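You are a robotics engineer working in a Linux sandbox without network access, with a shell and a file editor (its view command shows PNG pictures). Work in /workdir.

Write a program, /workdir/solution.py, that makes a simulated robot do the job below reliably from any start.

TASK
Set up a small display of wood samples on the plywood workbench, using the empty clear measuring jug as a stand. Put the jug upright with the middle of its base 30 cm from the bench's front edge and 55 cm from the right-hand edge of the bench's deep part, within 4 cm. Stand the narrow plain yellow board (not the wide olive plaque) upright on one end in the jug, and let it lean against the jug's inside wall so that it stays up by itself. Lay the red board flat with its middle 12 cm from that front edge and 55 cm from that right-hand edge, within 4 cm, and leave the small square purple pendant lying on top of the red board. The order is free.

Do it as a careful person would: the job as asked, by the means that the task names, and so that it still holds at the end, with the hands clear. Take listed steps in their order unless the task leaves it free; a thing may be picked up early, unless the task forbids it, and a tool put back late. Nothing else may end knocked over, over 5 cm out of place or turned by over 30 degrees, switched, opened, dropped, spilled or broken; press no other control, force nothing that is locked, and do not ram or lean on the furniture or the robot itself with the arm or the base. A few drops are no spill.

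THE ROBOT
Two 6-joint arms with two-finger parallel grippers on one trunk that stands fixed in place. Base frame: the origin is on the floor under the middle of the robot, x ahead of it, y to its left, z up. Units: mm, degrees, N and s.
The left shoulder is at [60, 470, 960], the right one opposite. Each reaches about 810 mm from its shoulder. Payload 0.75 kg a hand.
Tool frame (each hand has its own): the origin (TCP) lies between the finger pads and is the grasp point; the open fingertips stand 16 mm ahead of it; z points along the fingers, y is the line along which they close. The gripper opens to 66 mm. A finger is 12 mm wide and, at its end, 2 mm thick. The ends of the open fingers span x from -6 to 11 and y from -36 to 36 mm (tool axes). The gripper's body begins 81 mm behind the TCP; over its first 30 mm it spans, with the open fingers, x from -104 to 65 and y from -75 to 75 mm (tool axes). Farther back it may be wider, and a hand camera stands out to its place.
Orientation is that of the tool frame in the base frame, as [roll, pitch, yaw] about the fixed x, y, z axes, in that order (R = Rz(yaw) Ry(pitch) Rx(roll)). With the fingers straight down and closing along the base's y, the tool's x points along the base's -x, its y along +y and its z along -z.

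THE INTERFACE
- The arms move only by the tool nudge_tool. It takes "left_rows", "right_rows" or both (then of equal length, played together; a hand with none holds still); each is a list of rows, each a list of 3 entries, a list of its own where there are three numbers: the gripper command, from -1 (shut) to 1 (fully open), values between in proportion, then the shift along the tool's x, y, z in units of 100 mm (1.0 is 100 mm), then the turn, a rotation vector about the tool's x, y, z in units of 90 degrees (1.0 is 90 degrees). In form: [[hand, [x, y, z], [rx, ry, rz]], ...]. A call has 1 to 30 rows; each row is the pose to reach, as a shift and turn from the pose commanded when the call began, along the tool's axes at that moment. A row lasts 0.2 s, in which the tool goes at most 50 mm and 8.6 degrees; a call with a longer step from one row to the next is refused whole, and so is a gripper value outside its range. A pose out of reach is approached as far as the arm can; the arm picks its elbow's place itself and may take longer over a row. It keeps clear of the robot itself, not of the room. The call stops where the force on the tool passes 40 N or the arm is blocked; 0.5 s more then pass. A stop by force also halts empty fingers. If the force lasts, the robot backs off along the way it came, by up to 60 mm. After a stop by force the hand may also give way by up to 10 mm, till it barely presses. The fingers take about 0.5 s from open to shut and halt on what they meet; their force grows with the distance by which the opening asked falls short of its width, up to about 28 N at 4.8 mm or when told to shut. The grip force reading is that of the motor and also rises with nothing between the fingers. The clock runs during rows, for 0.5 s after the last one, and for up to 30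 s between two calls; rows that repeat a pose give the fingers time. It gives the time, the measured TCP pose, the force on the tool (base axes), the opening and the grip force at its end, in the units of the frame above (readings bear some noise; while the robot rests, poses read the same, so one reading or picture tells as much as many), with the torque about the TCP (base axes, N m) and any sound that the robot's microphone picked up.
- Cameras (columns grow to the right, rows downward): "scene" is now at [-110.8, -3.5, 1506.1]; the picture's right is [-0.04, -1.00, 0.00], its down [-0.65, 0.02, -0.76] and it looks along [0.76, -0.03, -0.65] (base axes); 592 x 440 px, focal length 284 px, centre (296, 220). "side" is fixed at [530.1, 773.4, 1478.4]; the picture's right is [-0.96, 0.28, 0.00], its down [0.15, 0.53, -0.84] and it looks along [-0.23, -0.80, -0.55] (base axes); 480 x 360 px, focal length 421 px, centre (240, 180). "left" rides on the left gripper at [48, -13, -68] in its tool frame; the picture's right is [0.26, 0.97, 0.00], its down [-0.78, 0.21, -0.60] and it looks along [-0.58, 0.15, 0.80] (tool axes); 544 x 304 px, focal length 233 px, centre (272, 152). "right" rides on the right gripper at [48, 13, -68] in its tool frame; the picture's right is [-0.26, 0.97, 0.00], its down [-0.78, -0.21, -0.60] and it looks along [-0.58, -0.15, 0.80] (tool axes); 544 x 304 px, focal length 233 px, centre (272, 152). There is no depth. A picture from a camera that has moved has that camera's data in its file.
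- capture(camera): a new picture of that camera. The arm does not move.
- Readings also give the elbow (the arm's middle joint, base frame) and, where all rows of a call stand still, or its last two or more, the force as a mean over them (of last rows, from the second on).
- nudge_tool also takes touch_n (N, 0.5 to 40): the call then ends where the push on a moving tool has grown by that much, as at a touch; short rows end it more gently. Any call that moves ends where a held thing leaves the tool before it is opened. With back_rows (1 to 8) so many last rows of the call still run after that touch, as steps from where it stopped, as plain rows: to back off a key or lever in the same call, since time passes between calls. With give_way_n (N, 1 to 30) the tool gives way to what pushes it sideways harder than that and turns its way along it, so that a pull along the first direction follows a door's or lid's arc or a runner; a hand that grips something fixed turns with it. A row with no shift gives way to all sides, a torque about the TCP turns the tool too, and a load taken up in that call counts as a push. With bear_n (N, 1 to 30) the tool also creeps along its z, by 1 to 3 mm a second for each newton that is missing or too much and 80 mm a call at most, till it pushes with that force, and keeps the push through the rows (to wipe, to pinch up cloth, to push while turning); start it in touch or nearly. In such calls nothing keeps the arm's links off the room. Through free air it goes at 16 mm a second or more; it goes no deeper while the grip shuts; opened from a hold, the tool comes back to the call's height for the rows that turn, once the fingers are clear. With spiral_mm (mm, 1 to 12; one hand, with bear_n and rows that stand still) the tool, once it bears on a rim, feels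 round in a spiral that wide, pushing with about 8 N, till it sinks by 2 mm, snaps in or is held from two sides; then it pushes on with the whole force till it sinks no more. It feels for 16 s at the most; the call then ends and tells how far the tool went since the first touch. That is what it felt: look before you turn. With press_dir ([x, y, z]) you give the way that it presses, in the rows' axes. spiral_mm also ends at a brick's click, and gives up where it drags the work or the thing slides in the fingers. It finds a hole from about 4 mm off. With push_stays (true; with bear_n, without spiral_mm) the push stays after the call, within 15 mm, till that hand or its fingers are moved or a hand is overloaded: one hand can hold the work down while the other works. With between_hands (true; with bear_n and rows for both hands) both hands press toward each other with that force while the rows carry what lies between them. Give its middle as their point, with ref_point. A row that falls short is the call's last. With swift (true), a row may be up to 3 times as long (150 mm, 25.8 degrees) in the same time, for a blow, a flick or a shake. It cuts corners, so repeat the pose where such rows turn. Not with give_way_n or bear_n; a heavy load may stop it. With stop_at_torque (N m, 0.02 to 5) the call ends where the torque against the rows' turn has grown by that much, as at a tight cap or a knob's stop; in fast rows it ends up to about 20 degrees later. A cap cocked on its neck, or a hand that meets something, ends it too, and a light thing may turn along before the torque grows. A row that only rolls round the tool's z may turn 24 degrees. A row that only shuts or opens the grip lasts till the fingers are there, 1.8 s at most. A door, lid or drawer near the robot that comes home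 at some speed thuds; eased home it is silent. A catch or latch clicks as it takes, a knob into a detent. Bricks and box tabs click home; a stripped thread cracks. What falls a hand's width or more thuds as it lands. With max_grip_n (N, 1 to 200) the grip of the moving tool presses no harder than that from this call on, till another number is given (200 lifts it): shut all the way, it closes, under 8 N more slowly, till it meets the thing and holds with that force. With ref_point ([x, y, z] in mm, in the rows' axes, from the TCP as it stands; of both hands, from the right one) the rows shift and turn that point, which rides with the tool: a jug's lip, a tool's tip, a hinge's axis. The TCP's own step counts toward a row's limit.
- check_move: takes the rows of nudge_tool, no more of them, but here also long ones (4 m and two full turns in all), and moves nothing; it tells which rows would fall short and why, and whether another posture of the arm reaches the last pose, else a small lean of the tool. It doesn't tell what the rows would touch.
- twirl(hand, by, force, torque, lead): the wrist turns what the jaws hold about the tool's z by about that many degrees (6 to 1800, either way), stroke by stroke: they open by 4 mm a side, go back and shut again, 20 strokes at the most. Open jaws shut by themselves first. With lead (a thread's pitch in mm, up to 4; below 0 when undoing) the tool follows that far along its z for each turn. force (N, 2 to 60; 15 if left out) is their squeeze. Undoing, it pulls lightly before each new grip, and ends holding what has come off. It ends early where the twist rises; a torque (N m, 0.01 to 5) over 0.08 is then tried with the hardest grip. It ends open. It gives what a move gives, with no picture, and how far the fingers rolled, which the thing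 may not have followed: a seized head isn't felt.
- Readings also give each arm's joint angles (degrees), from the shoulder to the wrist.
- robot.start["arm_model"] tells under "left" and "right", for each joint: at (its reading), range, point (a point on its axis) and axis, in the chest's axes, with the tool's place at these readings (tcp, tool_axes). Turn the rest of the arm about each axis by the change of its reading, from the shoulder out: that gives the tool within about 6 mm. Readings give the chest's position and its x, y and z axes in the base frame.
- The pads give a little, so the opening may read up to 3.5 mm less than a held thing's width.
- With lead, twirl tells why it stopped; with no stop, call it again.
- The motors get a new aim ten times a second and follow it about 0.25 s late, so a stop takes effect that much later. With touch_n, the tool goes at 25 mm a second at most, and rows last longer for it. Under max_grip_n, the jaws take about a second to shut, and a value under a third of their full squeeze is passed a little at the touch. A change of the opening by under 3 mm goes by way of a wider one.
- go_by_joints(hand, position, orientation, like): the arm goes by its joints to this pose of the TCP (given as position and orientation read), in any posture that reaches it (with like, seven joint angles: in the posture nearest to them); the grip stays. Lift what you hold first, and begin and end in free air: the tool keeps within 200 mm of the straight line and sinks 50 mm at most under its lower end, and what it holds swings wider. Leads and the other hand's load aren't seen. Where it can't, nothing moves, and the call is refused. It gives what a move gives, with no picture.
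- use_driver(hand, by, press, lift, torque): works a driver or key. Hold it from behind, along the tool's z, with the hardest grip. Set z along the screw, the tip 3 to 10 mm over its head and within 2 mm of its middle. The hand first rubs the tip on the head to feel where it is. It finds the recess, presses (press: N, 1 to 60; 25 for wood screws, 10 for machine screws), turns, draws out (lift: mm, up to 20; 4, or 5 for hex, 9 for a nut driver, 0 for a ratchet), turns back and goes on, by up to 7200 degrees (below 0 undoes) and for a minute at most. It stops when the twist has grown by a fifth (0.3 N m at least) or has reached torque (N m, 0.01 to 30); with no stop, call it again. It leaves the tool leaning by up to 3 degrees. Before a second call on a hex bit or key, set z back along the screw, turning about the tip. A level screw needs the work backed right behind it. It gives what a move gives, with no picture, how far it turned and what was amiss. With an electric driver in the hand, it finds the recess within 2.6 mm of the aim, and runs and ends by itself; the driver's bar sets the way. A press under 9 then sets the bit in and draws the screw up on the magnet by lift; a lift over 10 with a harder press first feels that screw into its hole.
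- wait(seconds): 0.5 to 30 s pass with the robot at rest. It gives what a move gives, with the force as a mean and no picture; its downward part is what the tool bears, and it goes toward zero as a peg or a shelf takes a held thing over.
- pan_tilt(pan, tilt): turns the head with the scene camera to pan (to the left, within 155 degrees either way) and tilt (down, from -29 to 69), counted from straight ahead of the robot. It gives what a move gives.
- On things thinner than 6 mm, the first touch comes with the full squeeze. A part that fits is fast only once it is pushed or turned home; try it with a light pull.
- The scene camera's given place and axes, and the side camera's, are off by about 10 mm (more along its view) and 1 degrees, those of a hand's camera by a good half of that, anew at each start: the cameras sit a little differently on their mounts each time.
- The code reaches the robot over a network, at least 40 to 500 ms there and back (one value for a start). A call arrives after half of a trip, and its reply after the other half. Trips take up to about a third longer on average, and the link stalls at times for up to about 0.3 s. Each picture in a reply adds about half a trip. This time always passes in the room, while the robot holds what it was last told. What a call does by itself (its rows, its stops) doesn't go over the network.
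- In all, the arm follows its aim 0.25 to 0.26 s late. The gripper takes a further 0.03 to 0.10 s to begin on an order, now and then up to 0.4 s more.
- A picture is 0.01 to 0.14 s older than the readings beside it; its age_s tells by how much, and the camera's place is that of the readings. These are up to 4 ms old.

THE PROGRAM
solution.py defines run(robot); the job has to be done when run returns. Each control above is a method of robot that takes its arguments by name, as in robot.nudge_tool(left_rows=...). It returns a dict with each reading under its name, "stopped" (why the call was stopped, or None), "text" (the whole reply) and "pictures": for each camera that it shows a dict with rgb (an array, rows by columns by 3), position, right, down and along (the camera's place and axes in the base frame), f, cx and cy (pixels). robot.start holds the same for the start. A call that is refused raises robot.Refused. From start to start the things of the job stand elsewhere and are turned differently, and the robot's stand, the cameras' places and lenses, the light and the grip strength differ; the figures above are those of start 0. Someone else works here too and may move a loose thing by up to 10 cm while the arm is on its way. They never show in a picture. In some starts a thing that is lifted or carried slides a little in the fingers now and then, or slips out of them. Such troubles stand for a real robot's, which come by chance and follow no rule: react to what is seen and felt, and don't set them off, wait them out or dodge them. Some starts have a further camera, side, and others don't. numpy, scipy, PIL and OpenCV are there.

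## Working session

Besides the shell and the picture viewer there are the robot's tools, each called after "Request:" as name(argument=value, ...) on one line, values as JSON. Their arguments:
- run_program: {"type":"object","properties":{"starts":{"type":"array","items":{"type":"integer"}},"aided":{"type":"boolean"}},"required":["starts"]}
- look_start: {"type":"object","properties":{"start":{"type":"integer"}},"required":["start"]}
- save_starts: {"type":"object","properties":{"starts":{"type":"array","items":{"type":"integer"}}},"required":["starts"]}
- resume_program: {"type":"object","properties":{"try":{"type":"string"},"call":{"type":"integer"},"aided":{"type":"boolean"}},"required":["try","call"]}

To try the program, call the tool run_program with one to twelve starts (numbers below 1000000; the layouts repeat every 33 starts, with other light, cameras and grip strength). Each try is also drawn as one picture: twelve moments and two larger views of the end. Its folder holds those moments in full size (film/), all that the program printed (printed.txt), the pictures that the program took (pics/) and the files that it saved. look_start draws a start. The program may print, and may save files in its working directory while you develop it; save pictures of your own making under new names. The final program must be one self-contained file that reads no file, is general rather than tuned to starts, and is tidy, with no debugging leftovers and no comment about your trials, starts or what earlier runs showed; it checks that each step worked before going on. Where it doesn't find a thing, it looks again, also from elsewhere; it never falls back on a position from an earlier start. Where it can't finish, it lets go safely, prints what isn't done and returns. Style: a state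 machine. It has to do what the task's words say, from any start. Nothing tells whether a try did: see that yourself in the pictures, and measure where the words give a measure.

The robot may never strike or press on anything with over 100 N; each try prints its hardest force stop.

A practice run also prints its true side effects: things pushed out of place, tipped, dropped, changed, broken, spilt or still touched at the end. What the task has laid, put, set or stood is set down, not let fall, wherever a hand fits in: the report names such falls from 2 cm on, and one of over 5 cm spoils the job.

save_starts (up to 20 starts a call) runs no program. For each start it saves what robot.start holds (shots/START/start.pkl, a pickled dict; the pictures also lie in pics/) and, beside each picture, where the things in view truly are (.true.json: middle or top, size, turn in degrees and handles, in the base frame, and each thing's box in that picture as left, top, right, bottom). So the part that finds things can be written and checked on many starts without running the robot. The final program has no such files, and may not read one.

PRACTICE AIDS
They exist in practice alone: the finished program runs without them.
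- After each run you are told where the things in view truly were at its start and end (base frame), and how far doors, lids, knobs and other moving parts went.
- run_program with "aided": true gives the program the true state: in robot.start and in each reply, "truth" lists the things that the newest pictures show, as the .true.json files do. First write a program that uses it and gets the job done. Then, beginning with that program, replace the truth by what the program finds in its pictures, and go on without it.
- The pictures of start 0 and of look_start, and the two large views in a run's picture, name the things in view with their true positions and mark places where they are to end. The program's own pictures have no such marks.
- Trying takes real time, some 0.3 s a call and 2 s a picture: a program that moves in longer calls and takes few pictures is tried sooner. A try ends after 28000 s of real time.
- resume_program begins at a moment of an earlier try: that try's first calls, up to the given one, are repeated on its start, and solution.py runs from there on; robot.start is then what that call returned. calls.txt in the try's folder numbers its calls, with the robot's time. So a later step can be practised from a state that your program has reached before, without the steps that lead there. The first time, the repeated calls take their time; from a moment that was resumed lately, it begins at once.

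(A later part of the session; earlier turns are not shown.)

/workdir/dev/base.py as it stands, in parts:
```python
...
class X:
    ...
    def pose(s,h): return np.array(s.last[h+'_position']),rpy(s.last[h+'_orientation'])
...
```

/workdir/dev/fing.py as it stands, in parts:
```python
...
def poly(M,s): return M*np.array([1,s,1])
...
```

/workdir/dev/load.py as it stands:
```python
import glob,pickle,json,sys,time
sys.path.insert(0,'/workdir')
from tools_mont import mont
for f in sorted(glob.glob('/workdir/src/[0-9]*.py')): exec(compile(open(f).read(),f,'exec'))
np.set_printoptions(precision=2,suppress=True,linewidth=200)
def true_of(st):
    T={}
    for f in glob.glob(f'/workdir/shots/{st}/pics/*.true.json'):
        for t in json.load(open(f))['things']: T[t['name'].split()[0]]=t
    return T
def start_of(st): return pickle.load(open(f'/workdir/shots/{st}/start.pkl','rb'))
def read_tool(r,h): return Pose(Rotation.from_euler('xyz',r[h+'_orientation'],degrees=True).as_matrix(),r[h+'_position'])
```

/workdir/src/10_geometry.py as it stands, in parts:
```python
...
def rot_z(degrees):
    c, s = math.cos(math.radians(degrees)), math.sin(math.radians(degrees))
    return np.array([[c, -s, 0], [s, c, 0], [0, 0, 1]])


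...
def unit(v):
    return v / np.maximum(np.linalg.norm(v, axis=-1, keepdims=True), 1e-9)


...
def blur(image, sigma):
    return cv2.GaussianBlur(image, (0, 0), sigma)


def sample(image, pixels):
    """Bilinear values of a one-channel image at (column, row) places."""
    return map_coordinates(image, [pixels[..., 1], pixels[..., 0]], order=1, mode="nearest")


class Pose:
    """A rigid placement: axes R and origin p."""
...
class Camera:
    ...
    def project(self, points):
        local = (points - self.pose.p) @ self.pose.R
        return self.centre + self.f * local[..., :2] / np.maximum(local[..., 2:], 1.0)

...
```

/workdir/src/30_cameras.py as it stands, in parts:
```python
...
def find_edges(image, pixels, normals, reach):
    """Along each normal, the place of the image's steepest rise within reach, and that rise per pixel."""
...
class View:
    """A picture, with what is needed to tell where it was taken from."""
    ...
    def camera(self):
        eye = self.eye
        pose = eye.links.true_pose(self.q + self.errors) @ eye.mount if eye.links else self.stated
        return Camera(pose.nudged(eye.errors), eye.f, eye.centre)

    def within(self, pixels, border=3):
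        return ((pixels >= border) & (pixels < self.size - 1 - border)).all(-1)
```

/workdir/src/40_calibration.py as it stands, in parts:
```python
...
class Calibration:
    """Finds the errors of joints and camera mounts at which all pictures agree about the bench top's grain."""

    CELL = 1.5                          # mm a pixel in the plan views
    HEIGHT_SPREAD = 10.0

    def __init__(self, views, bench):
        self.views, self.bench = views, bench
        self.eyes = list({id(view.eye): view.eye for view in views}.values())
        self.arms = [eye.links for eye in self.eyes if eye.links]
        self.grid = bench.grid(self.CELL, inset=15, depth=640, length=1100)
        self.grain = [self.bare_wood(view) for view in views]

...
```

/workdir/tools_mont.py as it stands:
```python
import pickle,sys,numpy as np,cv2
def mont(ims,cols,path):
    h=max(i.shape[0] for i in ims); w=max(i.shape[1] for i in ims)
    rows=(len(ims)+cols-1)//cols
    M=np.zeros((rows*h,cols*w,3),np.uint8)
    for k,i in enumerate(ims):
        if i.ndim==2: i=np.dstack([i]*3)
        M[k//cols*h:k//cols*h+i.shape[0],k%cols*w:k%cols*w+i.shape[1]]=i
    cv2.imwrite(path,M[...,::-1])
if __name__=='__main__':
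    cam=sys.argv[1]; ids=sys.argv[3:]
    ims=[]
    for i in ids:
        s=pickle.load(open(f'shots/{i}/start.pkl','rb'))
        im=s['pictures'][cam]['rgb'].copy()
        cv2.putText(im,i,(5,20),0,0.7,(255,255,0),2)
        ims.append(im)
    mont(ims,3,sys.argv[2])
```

```bash
cd /workdir; sed -i 's/HEIGHT_SPREAD = 10.0/HEIGHT_SPREAD = 1.5/' src/40_calibration.py; python3 dev/an6.py | grep -E "True [0-9]|left|right" | cut -c1-150; cat > dev/an9.py <<'E'
exec(open('dev/load.py').read())
def shape(kind,x):
    if kind=='red': return np.array([[-90,-30],[x[0],-30],[x[5],x[1]],[x[2],x[6]],[x[3],x[4]]],float)
    if kind=='yellow': return np.array([[-80,-28],[x[5],-28],[x[0],x[1]],[x[2],x[6]],[x[3],x[4]]],float)
    return x[0]*np.array([[1,0],[0,1],[-1,0],[0,-1.]])
X={'red':np.array([81.3,11,26,-70,18.,90,30]),'yellow':np.array([75.7,7.5,29,-70.5,22.5,80,28]),'purple':np.array([25.])}
HH={'red':16,'yellow':19,'purple':8}
def score(v,kind,mode):
    r,g,b=np.moveaxis(v.smooth,-1,0)
    if mode=='ratio':
        if kind=='red': return (r-g)/(r+g)
        if kind=='yellow': return (g-b)/(g+b)
    if kind=='purple': return -np.log(g)*.3
    w=np.median(v.smooth[(r>100)&(r>b)],0)
    if kind=='red': return (r/w[0]-g/w[1])/2
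    return (g/w[1]-b/w[2])/2
def sil(poly,H,eye):
    k=len(poly); d=np.roll(poly,-1,0)-poly; nr=np.c_[d[:,1],-d[:,0]]; vis=((eye[:2]-poly)*nr).sum(1)>0
    return np.array([(i,t,0 if vis[i] else H) for i in range(k) for t in np.linspace(.15,.85,max(3,int(np.linalg.norm(d[i])/5)))])
def pts(poly,S):
    i=S[:,0].astype(int); d=np.roll(poly,-1,0)-poly
    return np.c_[poly[i]+S[:,1:2]*d[i],S[:,2]],np.c_[d[i],np.zeros(len(i))]
V={st:pickle.load(open(f'dev/views{st}.pkl','rb')) for st in (0,1,11)}
for k,mode in (('red','ratio'),('red','lin'),('yellow','ratio'),('yellow','lin'),('purple','lin')):
    x=X[k].copy(); n=len(x); P={st:np.r_[true_of(st)[k]['centre'][:2],true_of(st)[k]['yaw']].astype(float) for st in V}; P0={s:p.copy() for s,p in P.items()}; bias=np.zeros(2)
    W=lambda st,p:Pose(rot_z(p[2]),[p[0],p[1],V[st][1]])
    for r in (8,5,3,2.5):
        obs=[]
        for st,(views,z) in V.items():
            for v in views:
                if not v.eye.links: continue
                c=v.camera(); w=W(st,P[st])
                if np.linalg.norm(w.p-c.pose.p)>450: continue
                S=sil(shape(k,x),HH[k],w.inv()(c.pose.p)); Q,D=pts(shape(k,x),S); U=c.project(w(Q)); t=c.project(w(Q+.01*D))-U; N=unit(np.c_[-t[:,1],t[:,0]])
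                if ((U-U.mean(0))*N).sum()<0: N=-N
                free=cv2.erode((v.smooth[...,0]>62).astype(np.uint8),np.ones((9,9)))
                O,g=find_edges(-score(v,k,mode),U,N,r); g=(g>.015)&v.within(O)&(sample(free,O)>0)
                if g.sum()>10: obs.append((st,c,S[g],O[g],N[g]))
        def res(z):
            PP={st:z[n+2+3*i:n+5+3*i] for i,st in enumerate(V)}
            return np.concatenate([((c.project(W(st,PP[st])(pts(shape(k,z[:n]),S)[0]))-O)*N).sum(1)+np.where(S[:,2]>0,z[n],z[n+1]) for st,c,S,O,N in obs])
        s=least_squares(res,np.r_[x,bias,np.concatenate(list(P.values()))],loss='cauchy',f_scale=r/6); z=s.x
        x=z[:n]; bias=z[n:n+2]; P={st:z[n+2+3*i:n+5+3*i] for i,st in enumerate(V)}
    print(k,mode,len(obs),x,'bias top,bottom',bias,'med',np.median(abs(s.fun)).round(2),[P[st]-P0[st] for st in V])
E
time python3 dev/an9.py
```

```text
0 True 22.16016411781311 [172  93  93  38  74 136  24  69 156  89  69 102  51  97 100 101  37  86 121  70 222 125 126 162  87 177  90 103 130  93 143]
   left [-0.86  0.24 -0.29  1.19  0.9   0.04  0.82  0.05  0.13  0.02 -0.01  0.01] [ 5.24  0.22  9.02 -0.23 -1.    0.55]
   right [ 0.27  0.49 -0.22 -1.01 -0.33 -1.67  0.26  1.01  0.67  0.1   0.04  0.16] [-4.82 -0.59 -3.31 -0.12  0.2  -0.11]
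1 True 21.099114656448364 [ 71  72 157 221 142 161 205 158 264 143 142 144 147  54 144  53  42  77  57  45 104 122  98  76  43  97 115  29 106 109 184
   left [ 0.11 -0.43  0.01  0.99 -0.51  2.9  -0.28  0.01 -0.04  0.2   0.02  0.01] [-6.59 -6.05 -8.51 -0.53 -0.8  -0.86]
   right [-0.42 -0.37  0.35  1.11  0.41 -2.77  0.34 -0.57 -0.1   0.21 -0.   -0.26] [ 0.26 -3.33  1.15 -0.18 -0.2   0.01]
11 True 20.052172422409058 [129 154 159 146 104 313  85 115 228 106  81  88 271  94  54  56  60  40  51  55 101  39  55  61  98  43  43  47  97  92 13
   left [ 0.29 -0.42 -0.27 -0.05 -1.55  0.83 -0.41 -0.67 -0.29  0.36  0.    0.29] [-0.21  0.5  -1.69 -0.74 -0.23  0.67]
   right [ 1.51  0.31  0.03 -4.16 -2.1   1.18 -1.91  2.08  0.68  0.01  0.05 -0.09] [-3.49 -0.26  4.69 -0.51  0.09  0.44]
red ratio 43 [ 81.39  11.21  29.08 -71.53  18.46  90.12  29.32] bias top,bottom [-0.76 -1.07] med 0.2 [array([ 3.85, -1.14, -1.84]), array([-5.78, -0.81, -2.14]), array([ 4.18, -1.41, -1.37])]
red lin 43 [ 80.5   10.45  28.61 -71.44  17.79  89.37  28.68] bias top,bottom [-0.4  -0.49] med 0.16 [array([ 3.61, -1.63, -1.8 ]), array([-5.6 , -0.22, -2.06]), array([ 3.97, -1.89, -1.27])]
yellow ratio 69 [ 77.13   9.63  30.1  -70.31  24.97  81.37  30.58] bias top,bottom [-0.81 -1.73] med 0.28 [array([ 2.89,  0.32, -0.17]), array([-1.29, -0.34, -0.67]), array([ 3.2 , -0.38, -0.69])]
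yellow lin 69 [ 76.48   9.2   30.48 -70.09  23.88  81.62  29.54] bias top,bottom [-0.79 -1.3 ] med 0.2 [array([ 2.56,  0.67, -0.35]), array([-1.45, -1.  , -0.85]), array([ 3.08, -0.35, -0.66])]Traceback (most recent call last):
  File "/workdir/dev/an9.py", line 42, in <module>
    s=least_squares(res,np.r_[x,bias,np.concatenate(list(P.values()))],loss='cauchy',f_scale=r/6); z=s.x
    return func(*args, **kwargs)
    vector_fun = VectorFunction(
        fun_wrapped,
    ...<6 lines>...
        workers=workers
    )
    self._update_fun()
    ~~~~~~~~~~~~~~~~^^
    self.f = self.fun_wrapped(xp_copy(self.x))
             ~~~~~~~~~~~~~~~~^^^^^^^^^^^^^^^^^
    return np.atleast_1d(self.fun(x))
                         ~~~~~~~~^^^
    return self.f(x, *self.args, **self.kwargs)
           ~~~~~~^^^^^^^^^^^^^^^^^^^^^^^^^^^^^^
  File "/workdir/dev/an9.py", line 41, in res
    return np.concatenate([((c.project(W(st,PP[st])(pts(shape(k,z[:n]),S)[0]))-O)*N).sum(1)+np.where(S[:,2]>0,z[n],z[n+1]) for st,c,S,O,N in obs])
           ~~~~~~~~~~~~~~^^^^^^^^^^^^^^^^^^^^^^^^^^^^^^^^^^^^^^^^^^^^^^^^^^^^^^^^^^^^^^^^^^^^^^^^^^^^^^^^^^^^^^^^^^^^^^^^^^^^^^^^^^^^^^^^^^^^^^^^^
ValueError: need at least one array to concatenate

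real	0m19.264s
user	0m27.285s
sys	0m0.324s
```

```bash
cd /workdir; cat > dev/z.py <<'E'
import sys,cv2,numpy as np
sys.path.insert(0,'/workdir')
from tools_mont import mont
P='runs/002_start0/pics/'
ims=[]
for f,(x,y) in [('007_right',(300,35)),('011_right',(320,215)),('022_left',(300,40)),('025_left',(245,215)),('040_left',(275,65)),('037_left',(255,100))]:
    im=cv2.imread(P+f+'.png')[...,::-1]
    c=im[y-30:y+30,x-40:x+40]
    c=cv2.resize(c,None,fx=7,fy=7,interpolation=cv2.INTER_NEAREST)
    ims.append(c)
mont(ims,3,'v/a.png')
im=cv2.imread(P+'011_right.png')[...,::-1]; print(im[205,331:345].T)
im=cv2.imread(P+'025_left.png')[...,::-1]; print(im[170,204:217].T)
im=cv2.imread(P+'022_left.png')[...,::-1]; print(im[26:44,300].T)
E
python3 dev/z.py
```

```text
[[ 91  91  89  89  85  81  68 130 130 122 124 125 125 122]
 [ 44  45  43  44  41  40  33 103 108 102 104 104 104 101]
 [ 28  29  29  31  28  27  18  85  88  81  83  83  82  80]]
[[117 105  91  84 106 161 166 166 168 170 169 168 170]
 [103  92  79  69  86 136 138 138 140 141 141 140 142]
 [ 85  75  63  49  53  86  80  78  79  79  77  76  78]]
[[ 91  93  91  92  93  91  93  95 102 133 167 173 175 173 171 171 171 174]
 [ 79  82  80  79  76  71  70  71  76 105 137 143 145 144 142 142 142 144]
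 [ 66  68  65  61  52  41  37  36  35  55  79  83  85  85  83  83  83  86]]
```

View /workdir/v/a.png

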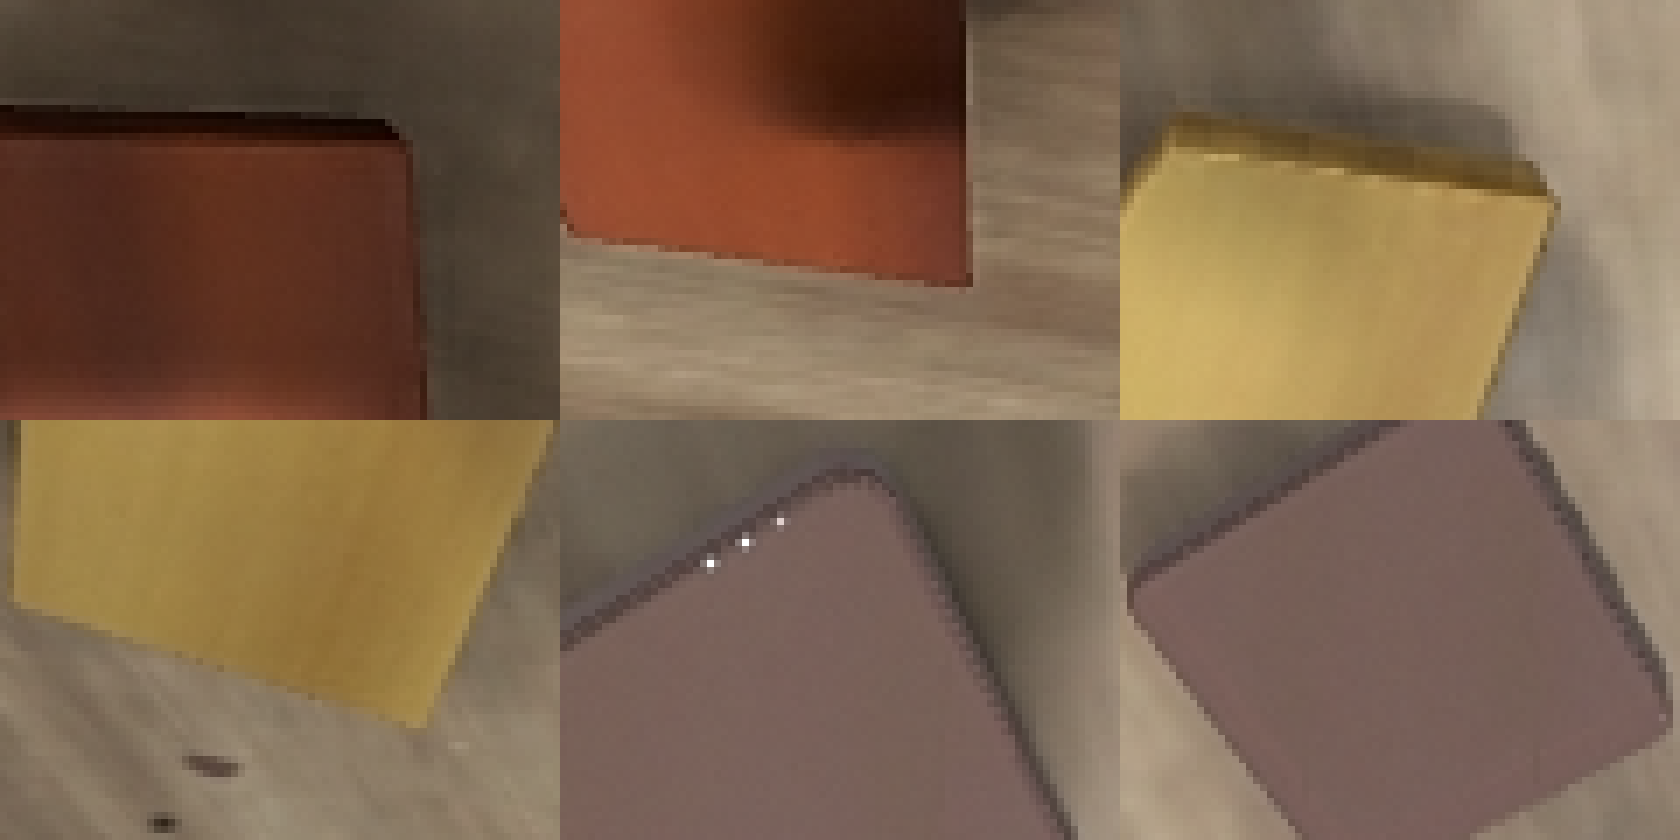

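```bash
cd /workdir; cat > dev/an10.py <<'E'
exec(open('dev/load.py').read())
views,z=pickle.load(open('dev/views0.pkl','rb')); eye=[v.eye for v in views if v.eye.links and v.eye.links.sign<0][0]
L=pickle.load(open('runs/002_start0/log.pkl','rb')); J=[]
for tag,r in L:
    if tag.startswith('cap left') and (len(tag)<10 or 'jug' in tag): J.append(View(r['pictures']['left'],eye,np.array((last if 'jug' in tag else start_of(0))['left_joint angles'])[JOINTS]))
    elif 'left_position' in r: last=r
pickle.dump((J,z),open('dev/jugviews.pkl','wb'))
a=np.radians(np.arange(0,360,5)); ring=lambda c,r,h:np.c_[c[0]+r*np.cos(a),c[1]+r*np.sin(a),0*a+z+h]
from scipy.optimize import minimize
R=[blur(np.log(v.smooth[...,0]),2.5)-np.log(v.smooth[...,0]) for v in J]
def sc(x,r,h): return np.mean([sample(Rr,v.camera().project(ring(x,r,h))).mean() for v,Rr in zip(J,R)])
for r0,h0 in ((27,1),(27,6),(33,6),(33,2)):
    best=max(((sc((x,y),r0,h0),x,y) for x in range(476,492,2) for y in range(262,278,2)))
    s=minimize(lambda x:-sc(x,x[2],x[3]),[best[1],best[2],r0,h0],method='Nelder-Mead',options=dict(initial_simplex=np.array([best[1],best[2],r0,h0])+np.r_[np.zeros((1,4)),np.eye(4)])); print(s.x,-s.fun)
c=s.x[:2]; ims=[]
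for v in J[1:]:
    cam=v.camera(); k=3; im=cv2.resize(np.clip((v.rgb.astype(float)-60)*1.7,0,255).astype(np.uint8),None,fx=k,fy=k,interpolation=cv2.INTER_CUBIC)
    for r,h in ((50,125),(33,0)):
        for u in cam.project(ring(c,r,h))[::2]: cv2.circle(im,tuple(((u+.5)*k).astype(int)),1,(0,255,0),-1)
    ims.append(im[20*k:260*k,120*k:360*k])
mont(ims,2,'v/a.png')
E
time python3 dev/an10.py
```

```text
[480.27 271.66  31.51   0.1 ] 0.18664902448654175
[480.27 271.66  31.5    0.1 ] 0.18664900958538055
[477.97 268.37  34.76  -0.01] 0.08424858748912811
[480.27 271.66  31.51   0.1 ] 0.18664903938770294
real	0m2.902s
user	0m2.784s
sys	0m0.373s
```

View /workdir/v/a.png

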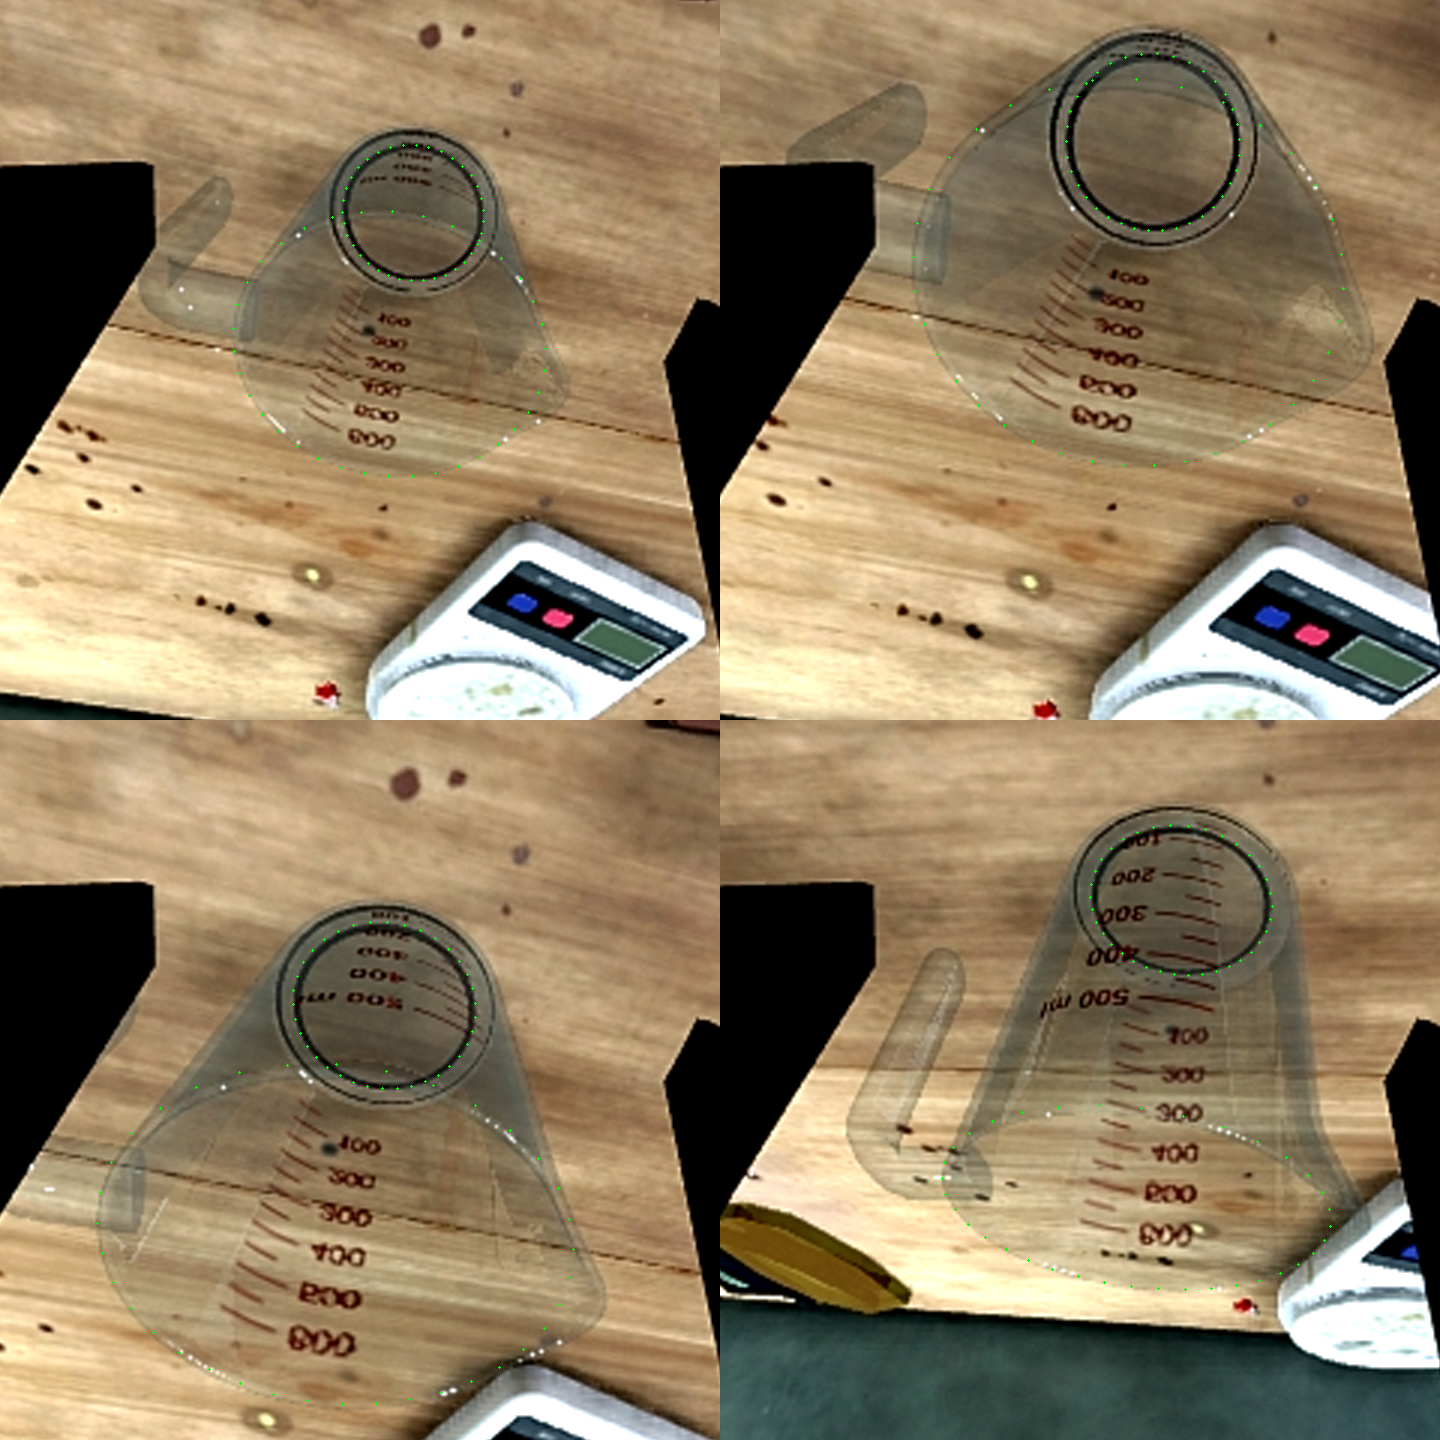

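```bash
cd /workdir; cat > dev/an11.py <<'E'
exec(open('dev/load.py').read())
from collections import defaultdict
D=defaultdict(list)
for st in range(20):
    S=start_of(st); T=true_of(st)
    for c in ('scene','left','right'):
        I=blur(S['pictures'][c]['rgb'].astype(np.float32),.7)+2; r,g,b=np.moveaxis(I,-1,0)
        w=(r>100)&(r>b*1.1)&(g<245); a=np.log(r/g); bb=np.log(b/g); wa,wb,wg=np.median(a[w]),np.median(bb[w]),np.median(g[w])
        D[c!='scene','wood'].append([wa,wb,wg,np.std((a+bb)[w&(abs(a-wa)<.1)&(abs(bb-wb)<.2)])])
        for t in json.load(open(f'shots/{st}/pics/000_{c}.true.json'))['things']:
            k=t['name'].split()[0]
            if k in('red','yellow','purple') and 'box' in t:
                l,tp,rr,bt=t['box']
                if l<2 or tp<2 or rr>I.shape[1]-3: continue
                x,y=(l+rr)//2,(tp+bt)//2; s=np.s_[y-1:y+2,x-1:x+2]
                if g[s].mean()<45: continue
                D[c!='scene',k].append([a[s].mean()-wa,bb[s].mean()-wb,g[s].mean()/wg,r[s].mean()])
for k,v in sorted(D.items()): v=np.array(v); print(k,len(v),'min',v.min(0),'med',np.median(v,0),'max',v.max(0))
J,z=pickle.load(open('dev/jugviews.pkl','rb'))
A,H=np.meshgrid(np.radians(np.arange(-180,180,.5)),np.arange(125,0,-.5)); ims=[]
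for v in (J[1],J[3],J[4]):
    R=38.3+H*11.7/125; P=np.dstack([480.3+R*np.cos(A),271.7+R*np.sin(A),z+H]); u=v.camera().project(P).astype(np.float32)
    im=cv2.remap(v.rgb,u,None,cv2.INTER_LINEAR); r,g,b=np.moveaxis(v.smooth,-1,0); red=np.log(r/g); red=red-blur(red,6)
    ims+=[im,np.clip(cv2.remap(red,u,None,cv2.INTER_LINEAR)*1200+60,0,255).astype(np.uint8)]
mont(ims,2,'v/a.png')
E
time python3 dev/an11.py
```

```text
(False, 'purple') 18 min [  0.09   0.06   0.6  103.74] med [  0.11   0.07   0.65 120.14] max [  0.11   0.08   0.7  149.05]
(False, 'red') 20 min [  0.37  -0.29   0.63 166.28] med [  0.47  -0.21   0.8  216.72] max [  0.52  -0.14   0.88 246.53]
(False, 'wood') 20 min [  0.11  -0.22 122.78   0.02] med [  0.14  -0.17 142.55   0.03] max [  0.2   -0.1  171.78   0.03]
(False, 'yellow') 20 min [ -0.02  -0.44   1.02 169.79] med [  0.07  -0.4    1.21 222.43] max [  0.1   -0.3    1.45 256.46]
(True, 'purple') 12 min [ 0.09  0.05  0.57 92.79] med [  0.11   0.08   0.69 119.76] max [  0.13   0.11   0.78 145.14]
(True, 'red') 13 min [  0.45  -0.26   0.4  120.2 ] med [  0.49  -0.17   0.67 173.44] max [  0.53  -0.08   0.7  216.  ]
(True, 'wood') 40 min [  0.07  -0.21 109.4    0.02] med [  0.13  -0.16 142.63   0.03] max [  0.17  -0.08 176.83   0.03]
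(True, 'yellow') 7 min [  0.06  -0.46   1.   169.37] med [  0.07  -0.39   1.06 191.44] max [  0.1   -0.34   1.15 217.33]
real	0m1.636s
user	0m1.298s
sys	0m0.397s
```

View /workdir/v/a.png

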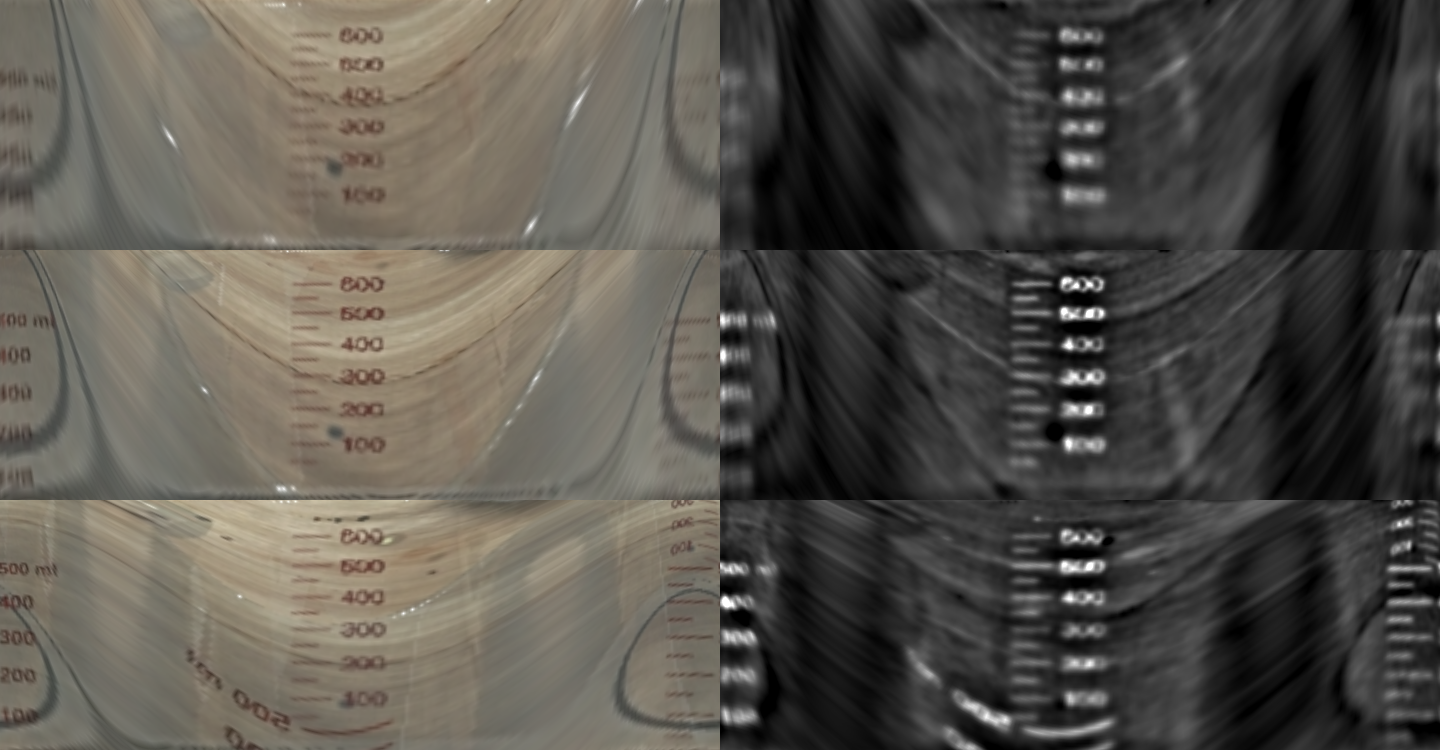

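```bash
cd /workdir; ls -la . src dev runs; wc -l src/*; cat src/00_head.py src/10_geometry.py src/20_kinematics.py
```

```text
.:
total 52
drwxr-xr-x  9 agent agent 4096 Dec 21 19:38 .
drwxr-xr-x 22 root  root  4096 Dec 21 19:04 ..
drwxr-xr-x  2 agent agent 4096 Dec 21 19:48 dev
drwxr-xr-x  2 agent agent 4096 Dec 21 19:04 pics
drwxr-xr-x  6 agent agent 4096 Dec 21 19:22 runs
drwxr-xr-x 22 agent agent 4096 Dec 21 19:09 shots
-rw-r--r--  1 agent agent 5019 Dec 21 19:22 solution.py
drwxr-xr-x  2 agent agent 4096 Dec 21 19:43 src
drwxr-xr-x  3 agent agent 4096 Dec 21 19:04 start0
-rw-r--r--  1 agent agent  621 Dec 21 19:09 tools_list.py
-rw-r--r--  1 agent agent  678 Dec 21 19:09 tools_mont.py
drwxr-xr-x  2 agent agent 4096 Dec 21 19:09 v

dev:
total 361892
drwxr-xr-x 2 agent agent     4096 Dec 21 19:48 .
drwxr-xr-x 9 agent agent     4096 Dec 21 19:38 ..
-rw-r--r-- 1 agent agent      514 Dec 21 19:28 an1.py
-rw-r--r-- 1 agent agent     1540 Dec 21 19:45 an10.py
-rw-r--r-- 1 agent agent     1606 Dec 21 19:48 an11.py
-rw-r--r-- 1 agent agent     1143 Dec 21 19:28 an2.py
-rw-r--r-- 1 agent agent     4550 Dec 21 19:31 an3.py
-rw-r--r-- 1 agent agent     1475 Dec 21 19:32 an4.py
-rw-r--r-- 1 agent agent     1102 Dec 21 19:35 an5.py
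-rw-r--r-- 1 agent agent     1585 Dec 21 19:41 an6.py
-rw-r--r-- 1 agent agent     1153 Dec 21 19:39 an7.py
-rw-r--r-- 1 agent agent      823 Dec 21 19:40 an8.py
-rw-r--r-- 1 agent agent     2873 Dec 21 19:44 an9.py
-rw-r--r-- 1 agent agent     1757 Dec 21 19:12 base.py
-rw-r--r-- 1 agent agent 55859419 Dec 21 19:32 data3.pkl
-rw-r--r-- 1 agent agent 58570489 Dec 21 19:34 data4.pkl
-rw-r--r-- 1 agent agent     1194 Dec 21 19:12 e1.py
-rw-r--r-- 1 agent agent     2169 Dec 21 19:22 e2.py
-rw-r--r-- 1 agent agent    11184 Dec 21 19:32 err.pkl
-rw-r--r-- 1 agent agent     3460 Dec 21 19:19 fing.py
-rw-r--r-- 1 agent agent 12409860 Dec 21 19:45 jugviews.pkl
-rw-r--r-- 1 agent agent     1093 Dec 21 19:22 kin.py
-rw-r--r-- 1 agent agent      626 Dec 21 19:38 load.py
-rw-r--r-- 1 agent agent      455 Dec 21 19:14 m.py
-rw-r--r-- 1 agent agent     2410 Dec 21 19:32 map.py
-rw-r--r-- 1 agent agent 81204444 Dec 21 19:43 views0.pkl
-rw-r--r-- 1 agent agent 81204444 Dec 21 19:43 views1.pkl
-rw-r--r-- 1 agent agent 81204444 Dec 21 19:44 views11.pkl
-rw-r--r-- 1 agent agent     3982 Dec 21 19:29 vis.py
-rw-r--r-- 1 agent agent      653 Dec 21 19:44 z.py

runs:
total 24
drwxr-xr-x 6 agent agent 4096 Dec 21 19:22 .
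drwxr-xr-x 9 agent agent 4096 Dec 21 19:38 ..
drwxr-xr-x 4 agent agent 4096 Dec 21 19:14 002_start0
drwxr-xr-x 4 agent agent 4096 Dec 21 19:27 003_start0
drwxr-xr-x 4 agent agent 4096 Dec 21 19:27 003_start1
drwxr-xr-x 4 agent agent 4096 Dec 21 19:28 003_start11

src:
total 44
drwxr-xr-x 2 agent agent 4096 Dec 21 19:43 .
drwxr-xr-x 9 agent agent 4096 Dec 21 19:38 ..
-rw-r--r-- 1 agent agent  251 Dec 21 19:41 00_head.py
-rw-r--r-- 1 agent agent 3351 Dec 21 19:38 10_geometry.py
-rw-r--r-- 1 agent agent 4356 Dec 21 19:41 20_kinematics.py
-rw-r--r-- 1 agent agent 5248 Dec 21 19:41 30_cameras.py
-rw-r--r-- 1 agent agent 9096 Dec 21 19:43 40_calibration.py
   11 src/00_head.py
  107 src/10_geometry.py
   83 src/20_kinematics.py
  104 src/30_cameras.py
  155 src/40_calibration.py
  460 total
"""Set up a display of wood samples on the workbench."""

import math

import cv2
import numpy as np
from scipy.ndimage import map_coordinates
from scipy.optimize import least_squares
from scipy.spatial.transform import Rotation

BENCH_HEIGHT = 900.0

# ---------------------------------------------------------------- geometry

UP = np.array([0.0, 0.0, 1.0])
FINGERS_DOWN = np.diag([-1.0, 1.0, -1.0])


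def rot_x(degrees):
    c, s = math.cos(math.radians(degrees)), math.sin(math.radians(degrees))
    return np.array([[1, 0, 0], [0, c, -s], [0, s, c]])


def rot_y(degrees):
    c, s = math.cos(math.radians(degrees)), math.sin(math.radians(degrees))
    return np.array([[c, 0, s], [0, 1, 0], [-s, 0, c]])


def rot_z(degrees):
    c, s = math.cos(math.radians(degrees)), math.sin(math.radians(degrees))
    return np.array([[c, -s, 0], [s, c, 0], [0, 0, 1]])


def from_rotvec(degrees):
    return cv2.Rodrigues(np.radians(np.asarray(degrees, float)))[0]


def to_rotvec(matrix):
    return Rotation.from_matrix(matrix).as_rotvec(degrees=True)


def unit(v):
    return v / np.maximum(np.linalg.norm(v, axis=-1, keepdims=True), 1e-9)


def heading(v):
    return math.degrees(math.atan2(v[1], v[0]))


def wrap(degrees, period=360.0):
    return (degrees + period / 2) % period - period / 2


def blur(image, sigma):
    return cv2.GaussianBlur(image, (0, 0), sigma)


def sample(image, pixels):
    """Bilinear values of a one-channel image at (column, row) places."""
    return map_coordinates(image, [pixels[..., 1], pixels[..., 0]], order=1, mode="nearest")


class Pose:
    """A rigid placement: axes R and origin p."""

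    def __init__(self, R=np.eye(3), p=(0, 0, 0)):
        self.R, self.p = np.array(R, float), np.array(p, float)

    def __matmul__(self, other):
        return Pose(self.R @ other.R, self.p + self.R @ other.p)

    def __call__(self, points):
        return np.asarray(points) @ self.R.T + self.p

    def inv(self):
        return Pose(self.R.T, -self.R.T @ self.p)

    def shifted(self, by):
        return Pose(self.R, self.p + by)

    def raised(self, by):
        return Pose(self.R, self.p + UP * by)

    def nudged(self, change):
        """Shifted and turned along its own axes by (x, y, z, rx, ry, rz)."""
        return self @ Pose(from_rotvec(change[3:]), change[:3])

    def toward(self, other, share):
        return Pose(self.R @ from_rotvec(share * to_rotvec(self.R.T @ other.R)),
                    self.p + share * (other.p - self.p))

    def gap(self, other):
        """Distance and angle to another pose."""
        cosine = (np.trace(self.R.T @ other.R) - 1) / 2
        return np.linalg.norm(self.p - other.p), math.degrees(math.acos(min(1.0, max(-1.0, cosine))))


class Camera:
    """A pinhole camera; the pose's axes are the picture's right, its down and the line of sight."""

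    def __init__(self, pose, f, centre):
        self.pose, self.f, self.centre = pose, f, centre

    def depth(self, points):
        return (points - self.pose.p) @ self.pose.R[:, 2]

    def project(self, points):
        local = (points - self.pose.p) @ self.pose.R
        return self.centre + self.f * local[..., :2] / np.maximum(local[..., 2:], 1.0)

    def rays(self, pixels):
        slope = (pixels - self.centre) / self.f
        return np.concatenate([slope, np.ones_like(slope[..., :1])], -1) @ self.pose.R.T

    def on_level(self, pixels, z):
        """Where the pixels' rays meet the level plane at height z."""
        rays = self.rays(pixels)
        return self.pose.p + rays * (z - self.pose.p[2]) / np.minimum(rays[..., 2:], -1e-3)

# ---------------------------------------------------------------- arm kinematics

JOINTS = [0, 1, 3, 4, 5, 6]             # the six that move, of the seven that are read


class Linkage:
    """One arm's links, with the errors of its readings as calibrated."""

    spread = np.array([0.8, 0.8, 0.8, 2.5, 2.5, 2.5,            # joint offsets, degrees
                       1.0, 1.0, 1.0,                           # shoulder place, mm
                       0.3, 0.3, 0.3])                          # sag at shoulder, elbow, wrist, degrees
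    SAG = np.array([0.0, 0.0, 0.0])

    def __init__(self, model, chest):
        point = np.array(model["point"], float)
        self.shoulder = point[1] + chest
        self.sign = float(np.sign(model["axis"][0][2]))
        self.limits = np.array(model["range"], float)[JOINTS]
        self.upper = np.linalg.norm(point[3] - point[1])
        self.fore = np.linalg.norm(point[5] - point[3])
        self.hand = np.linalg.norm(np.array(model["tcp"]) - point[5])
        elbow = rot_z(-self.sign * model["at"][0]) @ (point[3] - point[1])
        self.crook = math.degrees(math.atan2(elbow[0], elbow[2])) - model["at"][1]
        self.errors = np.zeros(len(self.spread))

    def chain(self, q):
        """Elbow, wrist and tool pose that joint readings q stand for."""
        waist = rot_z(self.sign * q[0])
        elbow = self.shoulder + self.upper * (waist @ rot_y(q[1] + self.crook))[:, 2]
        forearm = waist @ rot_y(q[1] + q[2])
        wrist = elbow + self.fore * forearm[:, 2]
        R = forearm @ rot_z(self.sign * q[3]) @ rot_y(q[4]) @ rot_z(self.sign * q[5])
        return elbow, wrist, Pose(R, wrist + self.hand * R[:, 2])

    def read_pose(self, q):
        return self.chain(q)[2]

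    def loads(self, q):
        """Gravity's torque on shoulder, elbow and wrist, as shares of that with the arm held level."""
        upper, fore = math.radians(q[1] + self.crook), math.radians(q[1] + q[2])
        roll, bend = math.radians(q[3]), math.radians(q[4])
        hand = math.sin(fore) * math.cos(bend) + math.cos(fore) * math.cos(roll) * math.sin(bend)
        wrist = math.sin(fore) * math.cos(roll) * math.cos(bend) + math.cos(fore) * math.sin(bend)
        elbow = 0.84 * math.sin(fore) + 0.16 * hand
        return np.array([0.6 * math.sin(upper) + 0.4 * elbow, elbow, wrist])

    def bias(self, q):
        bias = self.errors[:6].copy()
        bias[[1, 2, 4]] += (self.SAG + self.errors[9:12]) * self.loads(q)
        return bias

    def true_pose(self, q):
        return self.read_pose(q + self.bias(q)).shifted(self.errors[6:9])

    def readings_for(self, pose, near=None):
        """Joint readings at which the tool truly has this pose, or None."""
        pose = pose.shifted(-self.errors[6:9])
        q = self.solve(pose, near)
        return None if q is None else q - self.bias(q - self.bias(q))

    def solve(self, pose, near=None):
        """Elbow-up joint angles for a pose; the wrist is bent down, or as in the posture near."""
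        wrist = pose.p - self.hand * pose.R[:, 2] - self.shoulder
        out, span = math.hypot(wrist[0], wrist[1]), np.linalg.norm(wrist)
        if not 100 < span < self.upper + self.fore - 0.5:
            return None
        bend = math.acos((span ** 2 - self.upper ** 2 - self.fore ** 2) / (2 * self.upper * self.fore))
        lift = math.acos((span ** 2 + self.upper ** 2 - self.fore ** 2) / (2 * self.upper * span))
        waist = heading(wrist)
        shoulder = math.degrees(math.atan2(out, wrist[2]) - lift) - self.crook
        elbow = math.degrees(bend) + self.crook
        W = (rot_z(waist) @ rot_y(shoulder + elbow)).T @ pose.R
        roll, pitch, spin = heading(W[:, 2]), math.degrees(math.acos(np.clip(W[2, 2], -1, 1))), heading([-W[2, 0], W[2, 1]])
        options = [np.array([self.sign * waist, shoulder, elbow, self.sign * wrap(roll + turn), way * pitch,
                             self.sign * wrap(spin + turn)]) for turn, way in ((0, 1), (180, -1))]
        return options[0] if near is None else min(options, key=lambda q: np.abs(q - near).sum())

    def margin(self, q):
        """Degrees to the nearest joint limit, the stretched elbow counted as one."""
        if q is None:
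            return -1.0
        return min((q - self.limits[:, 0]).min(), (self.limits[:, 1] - q).min(), q[2] - self.crook - 8)
```

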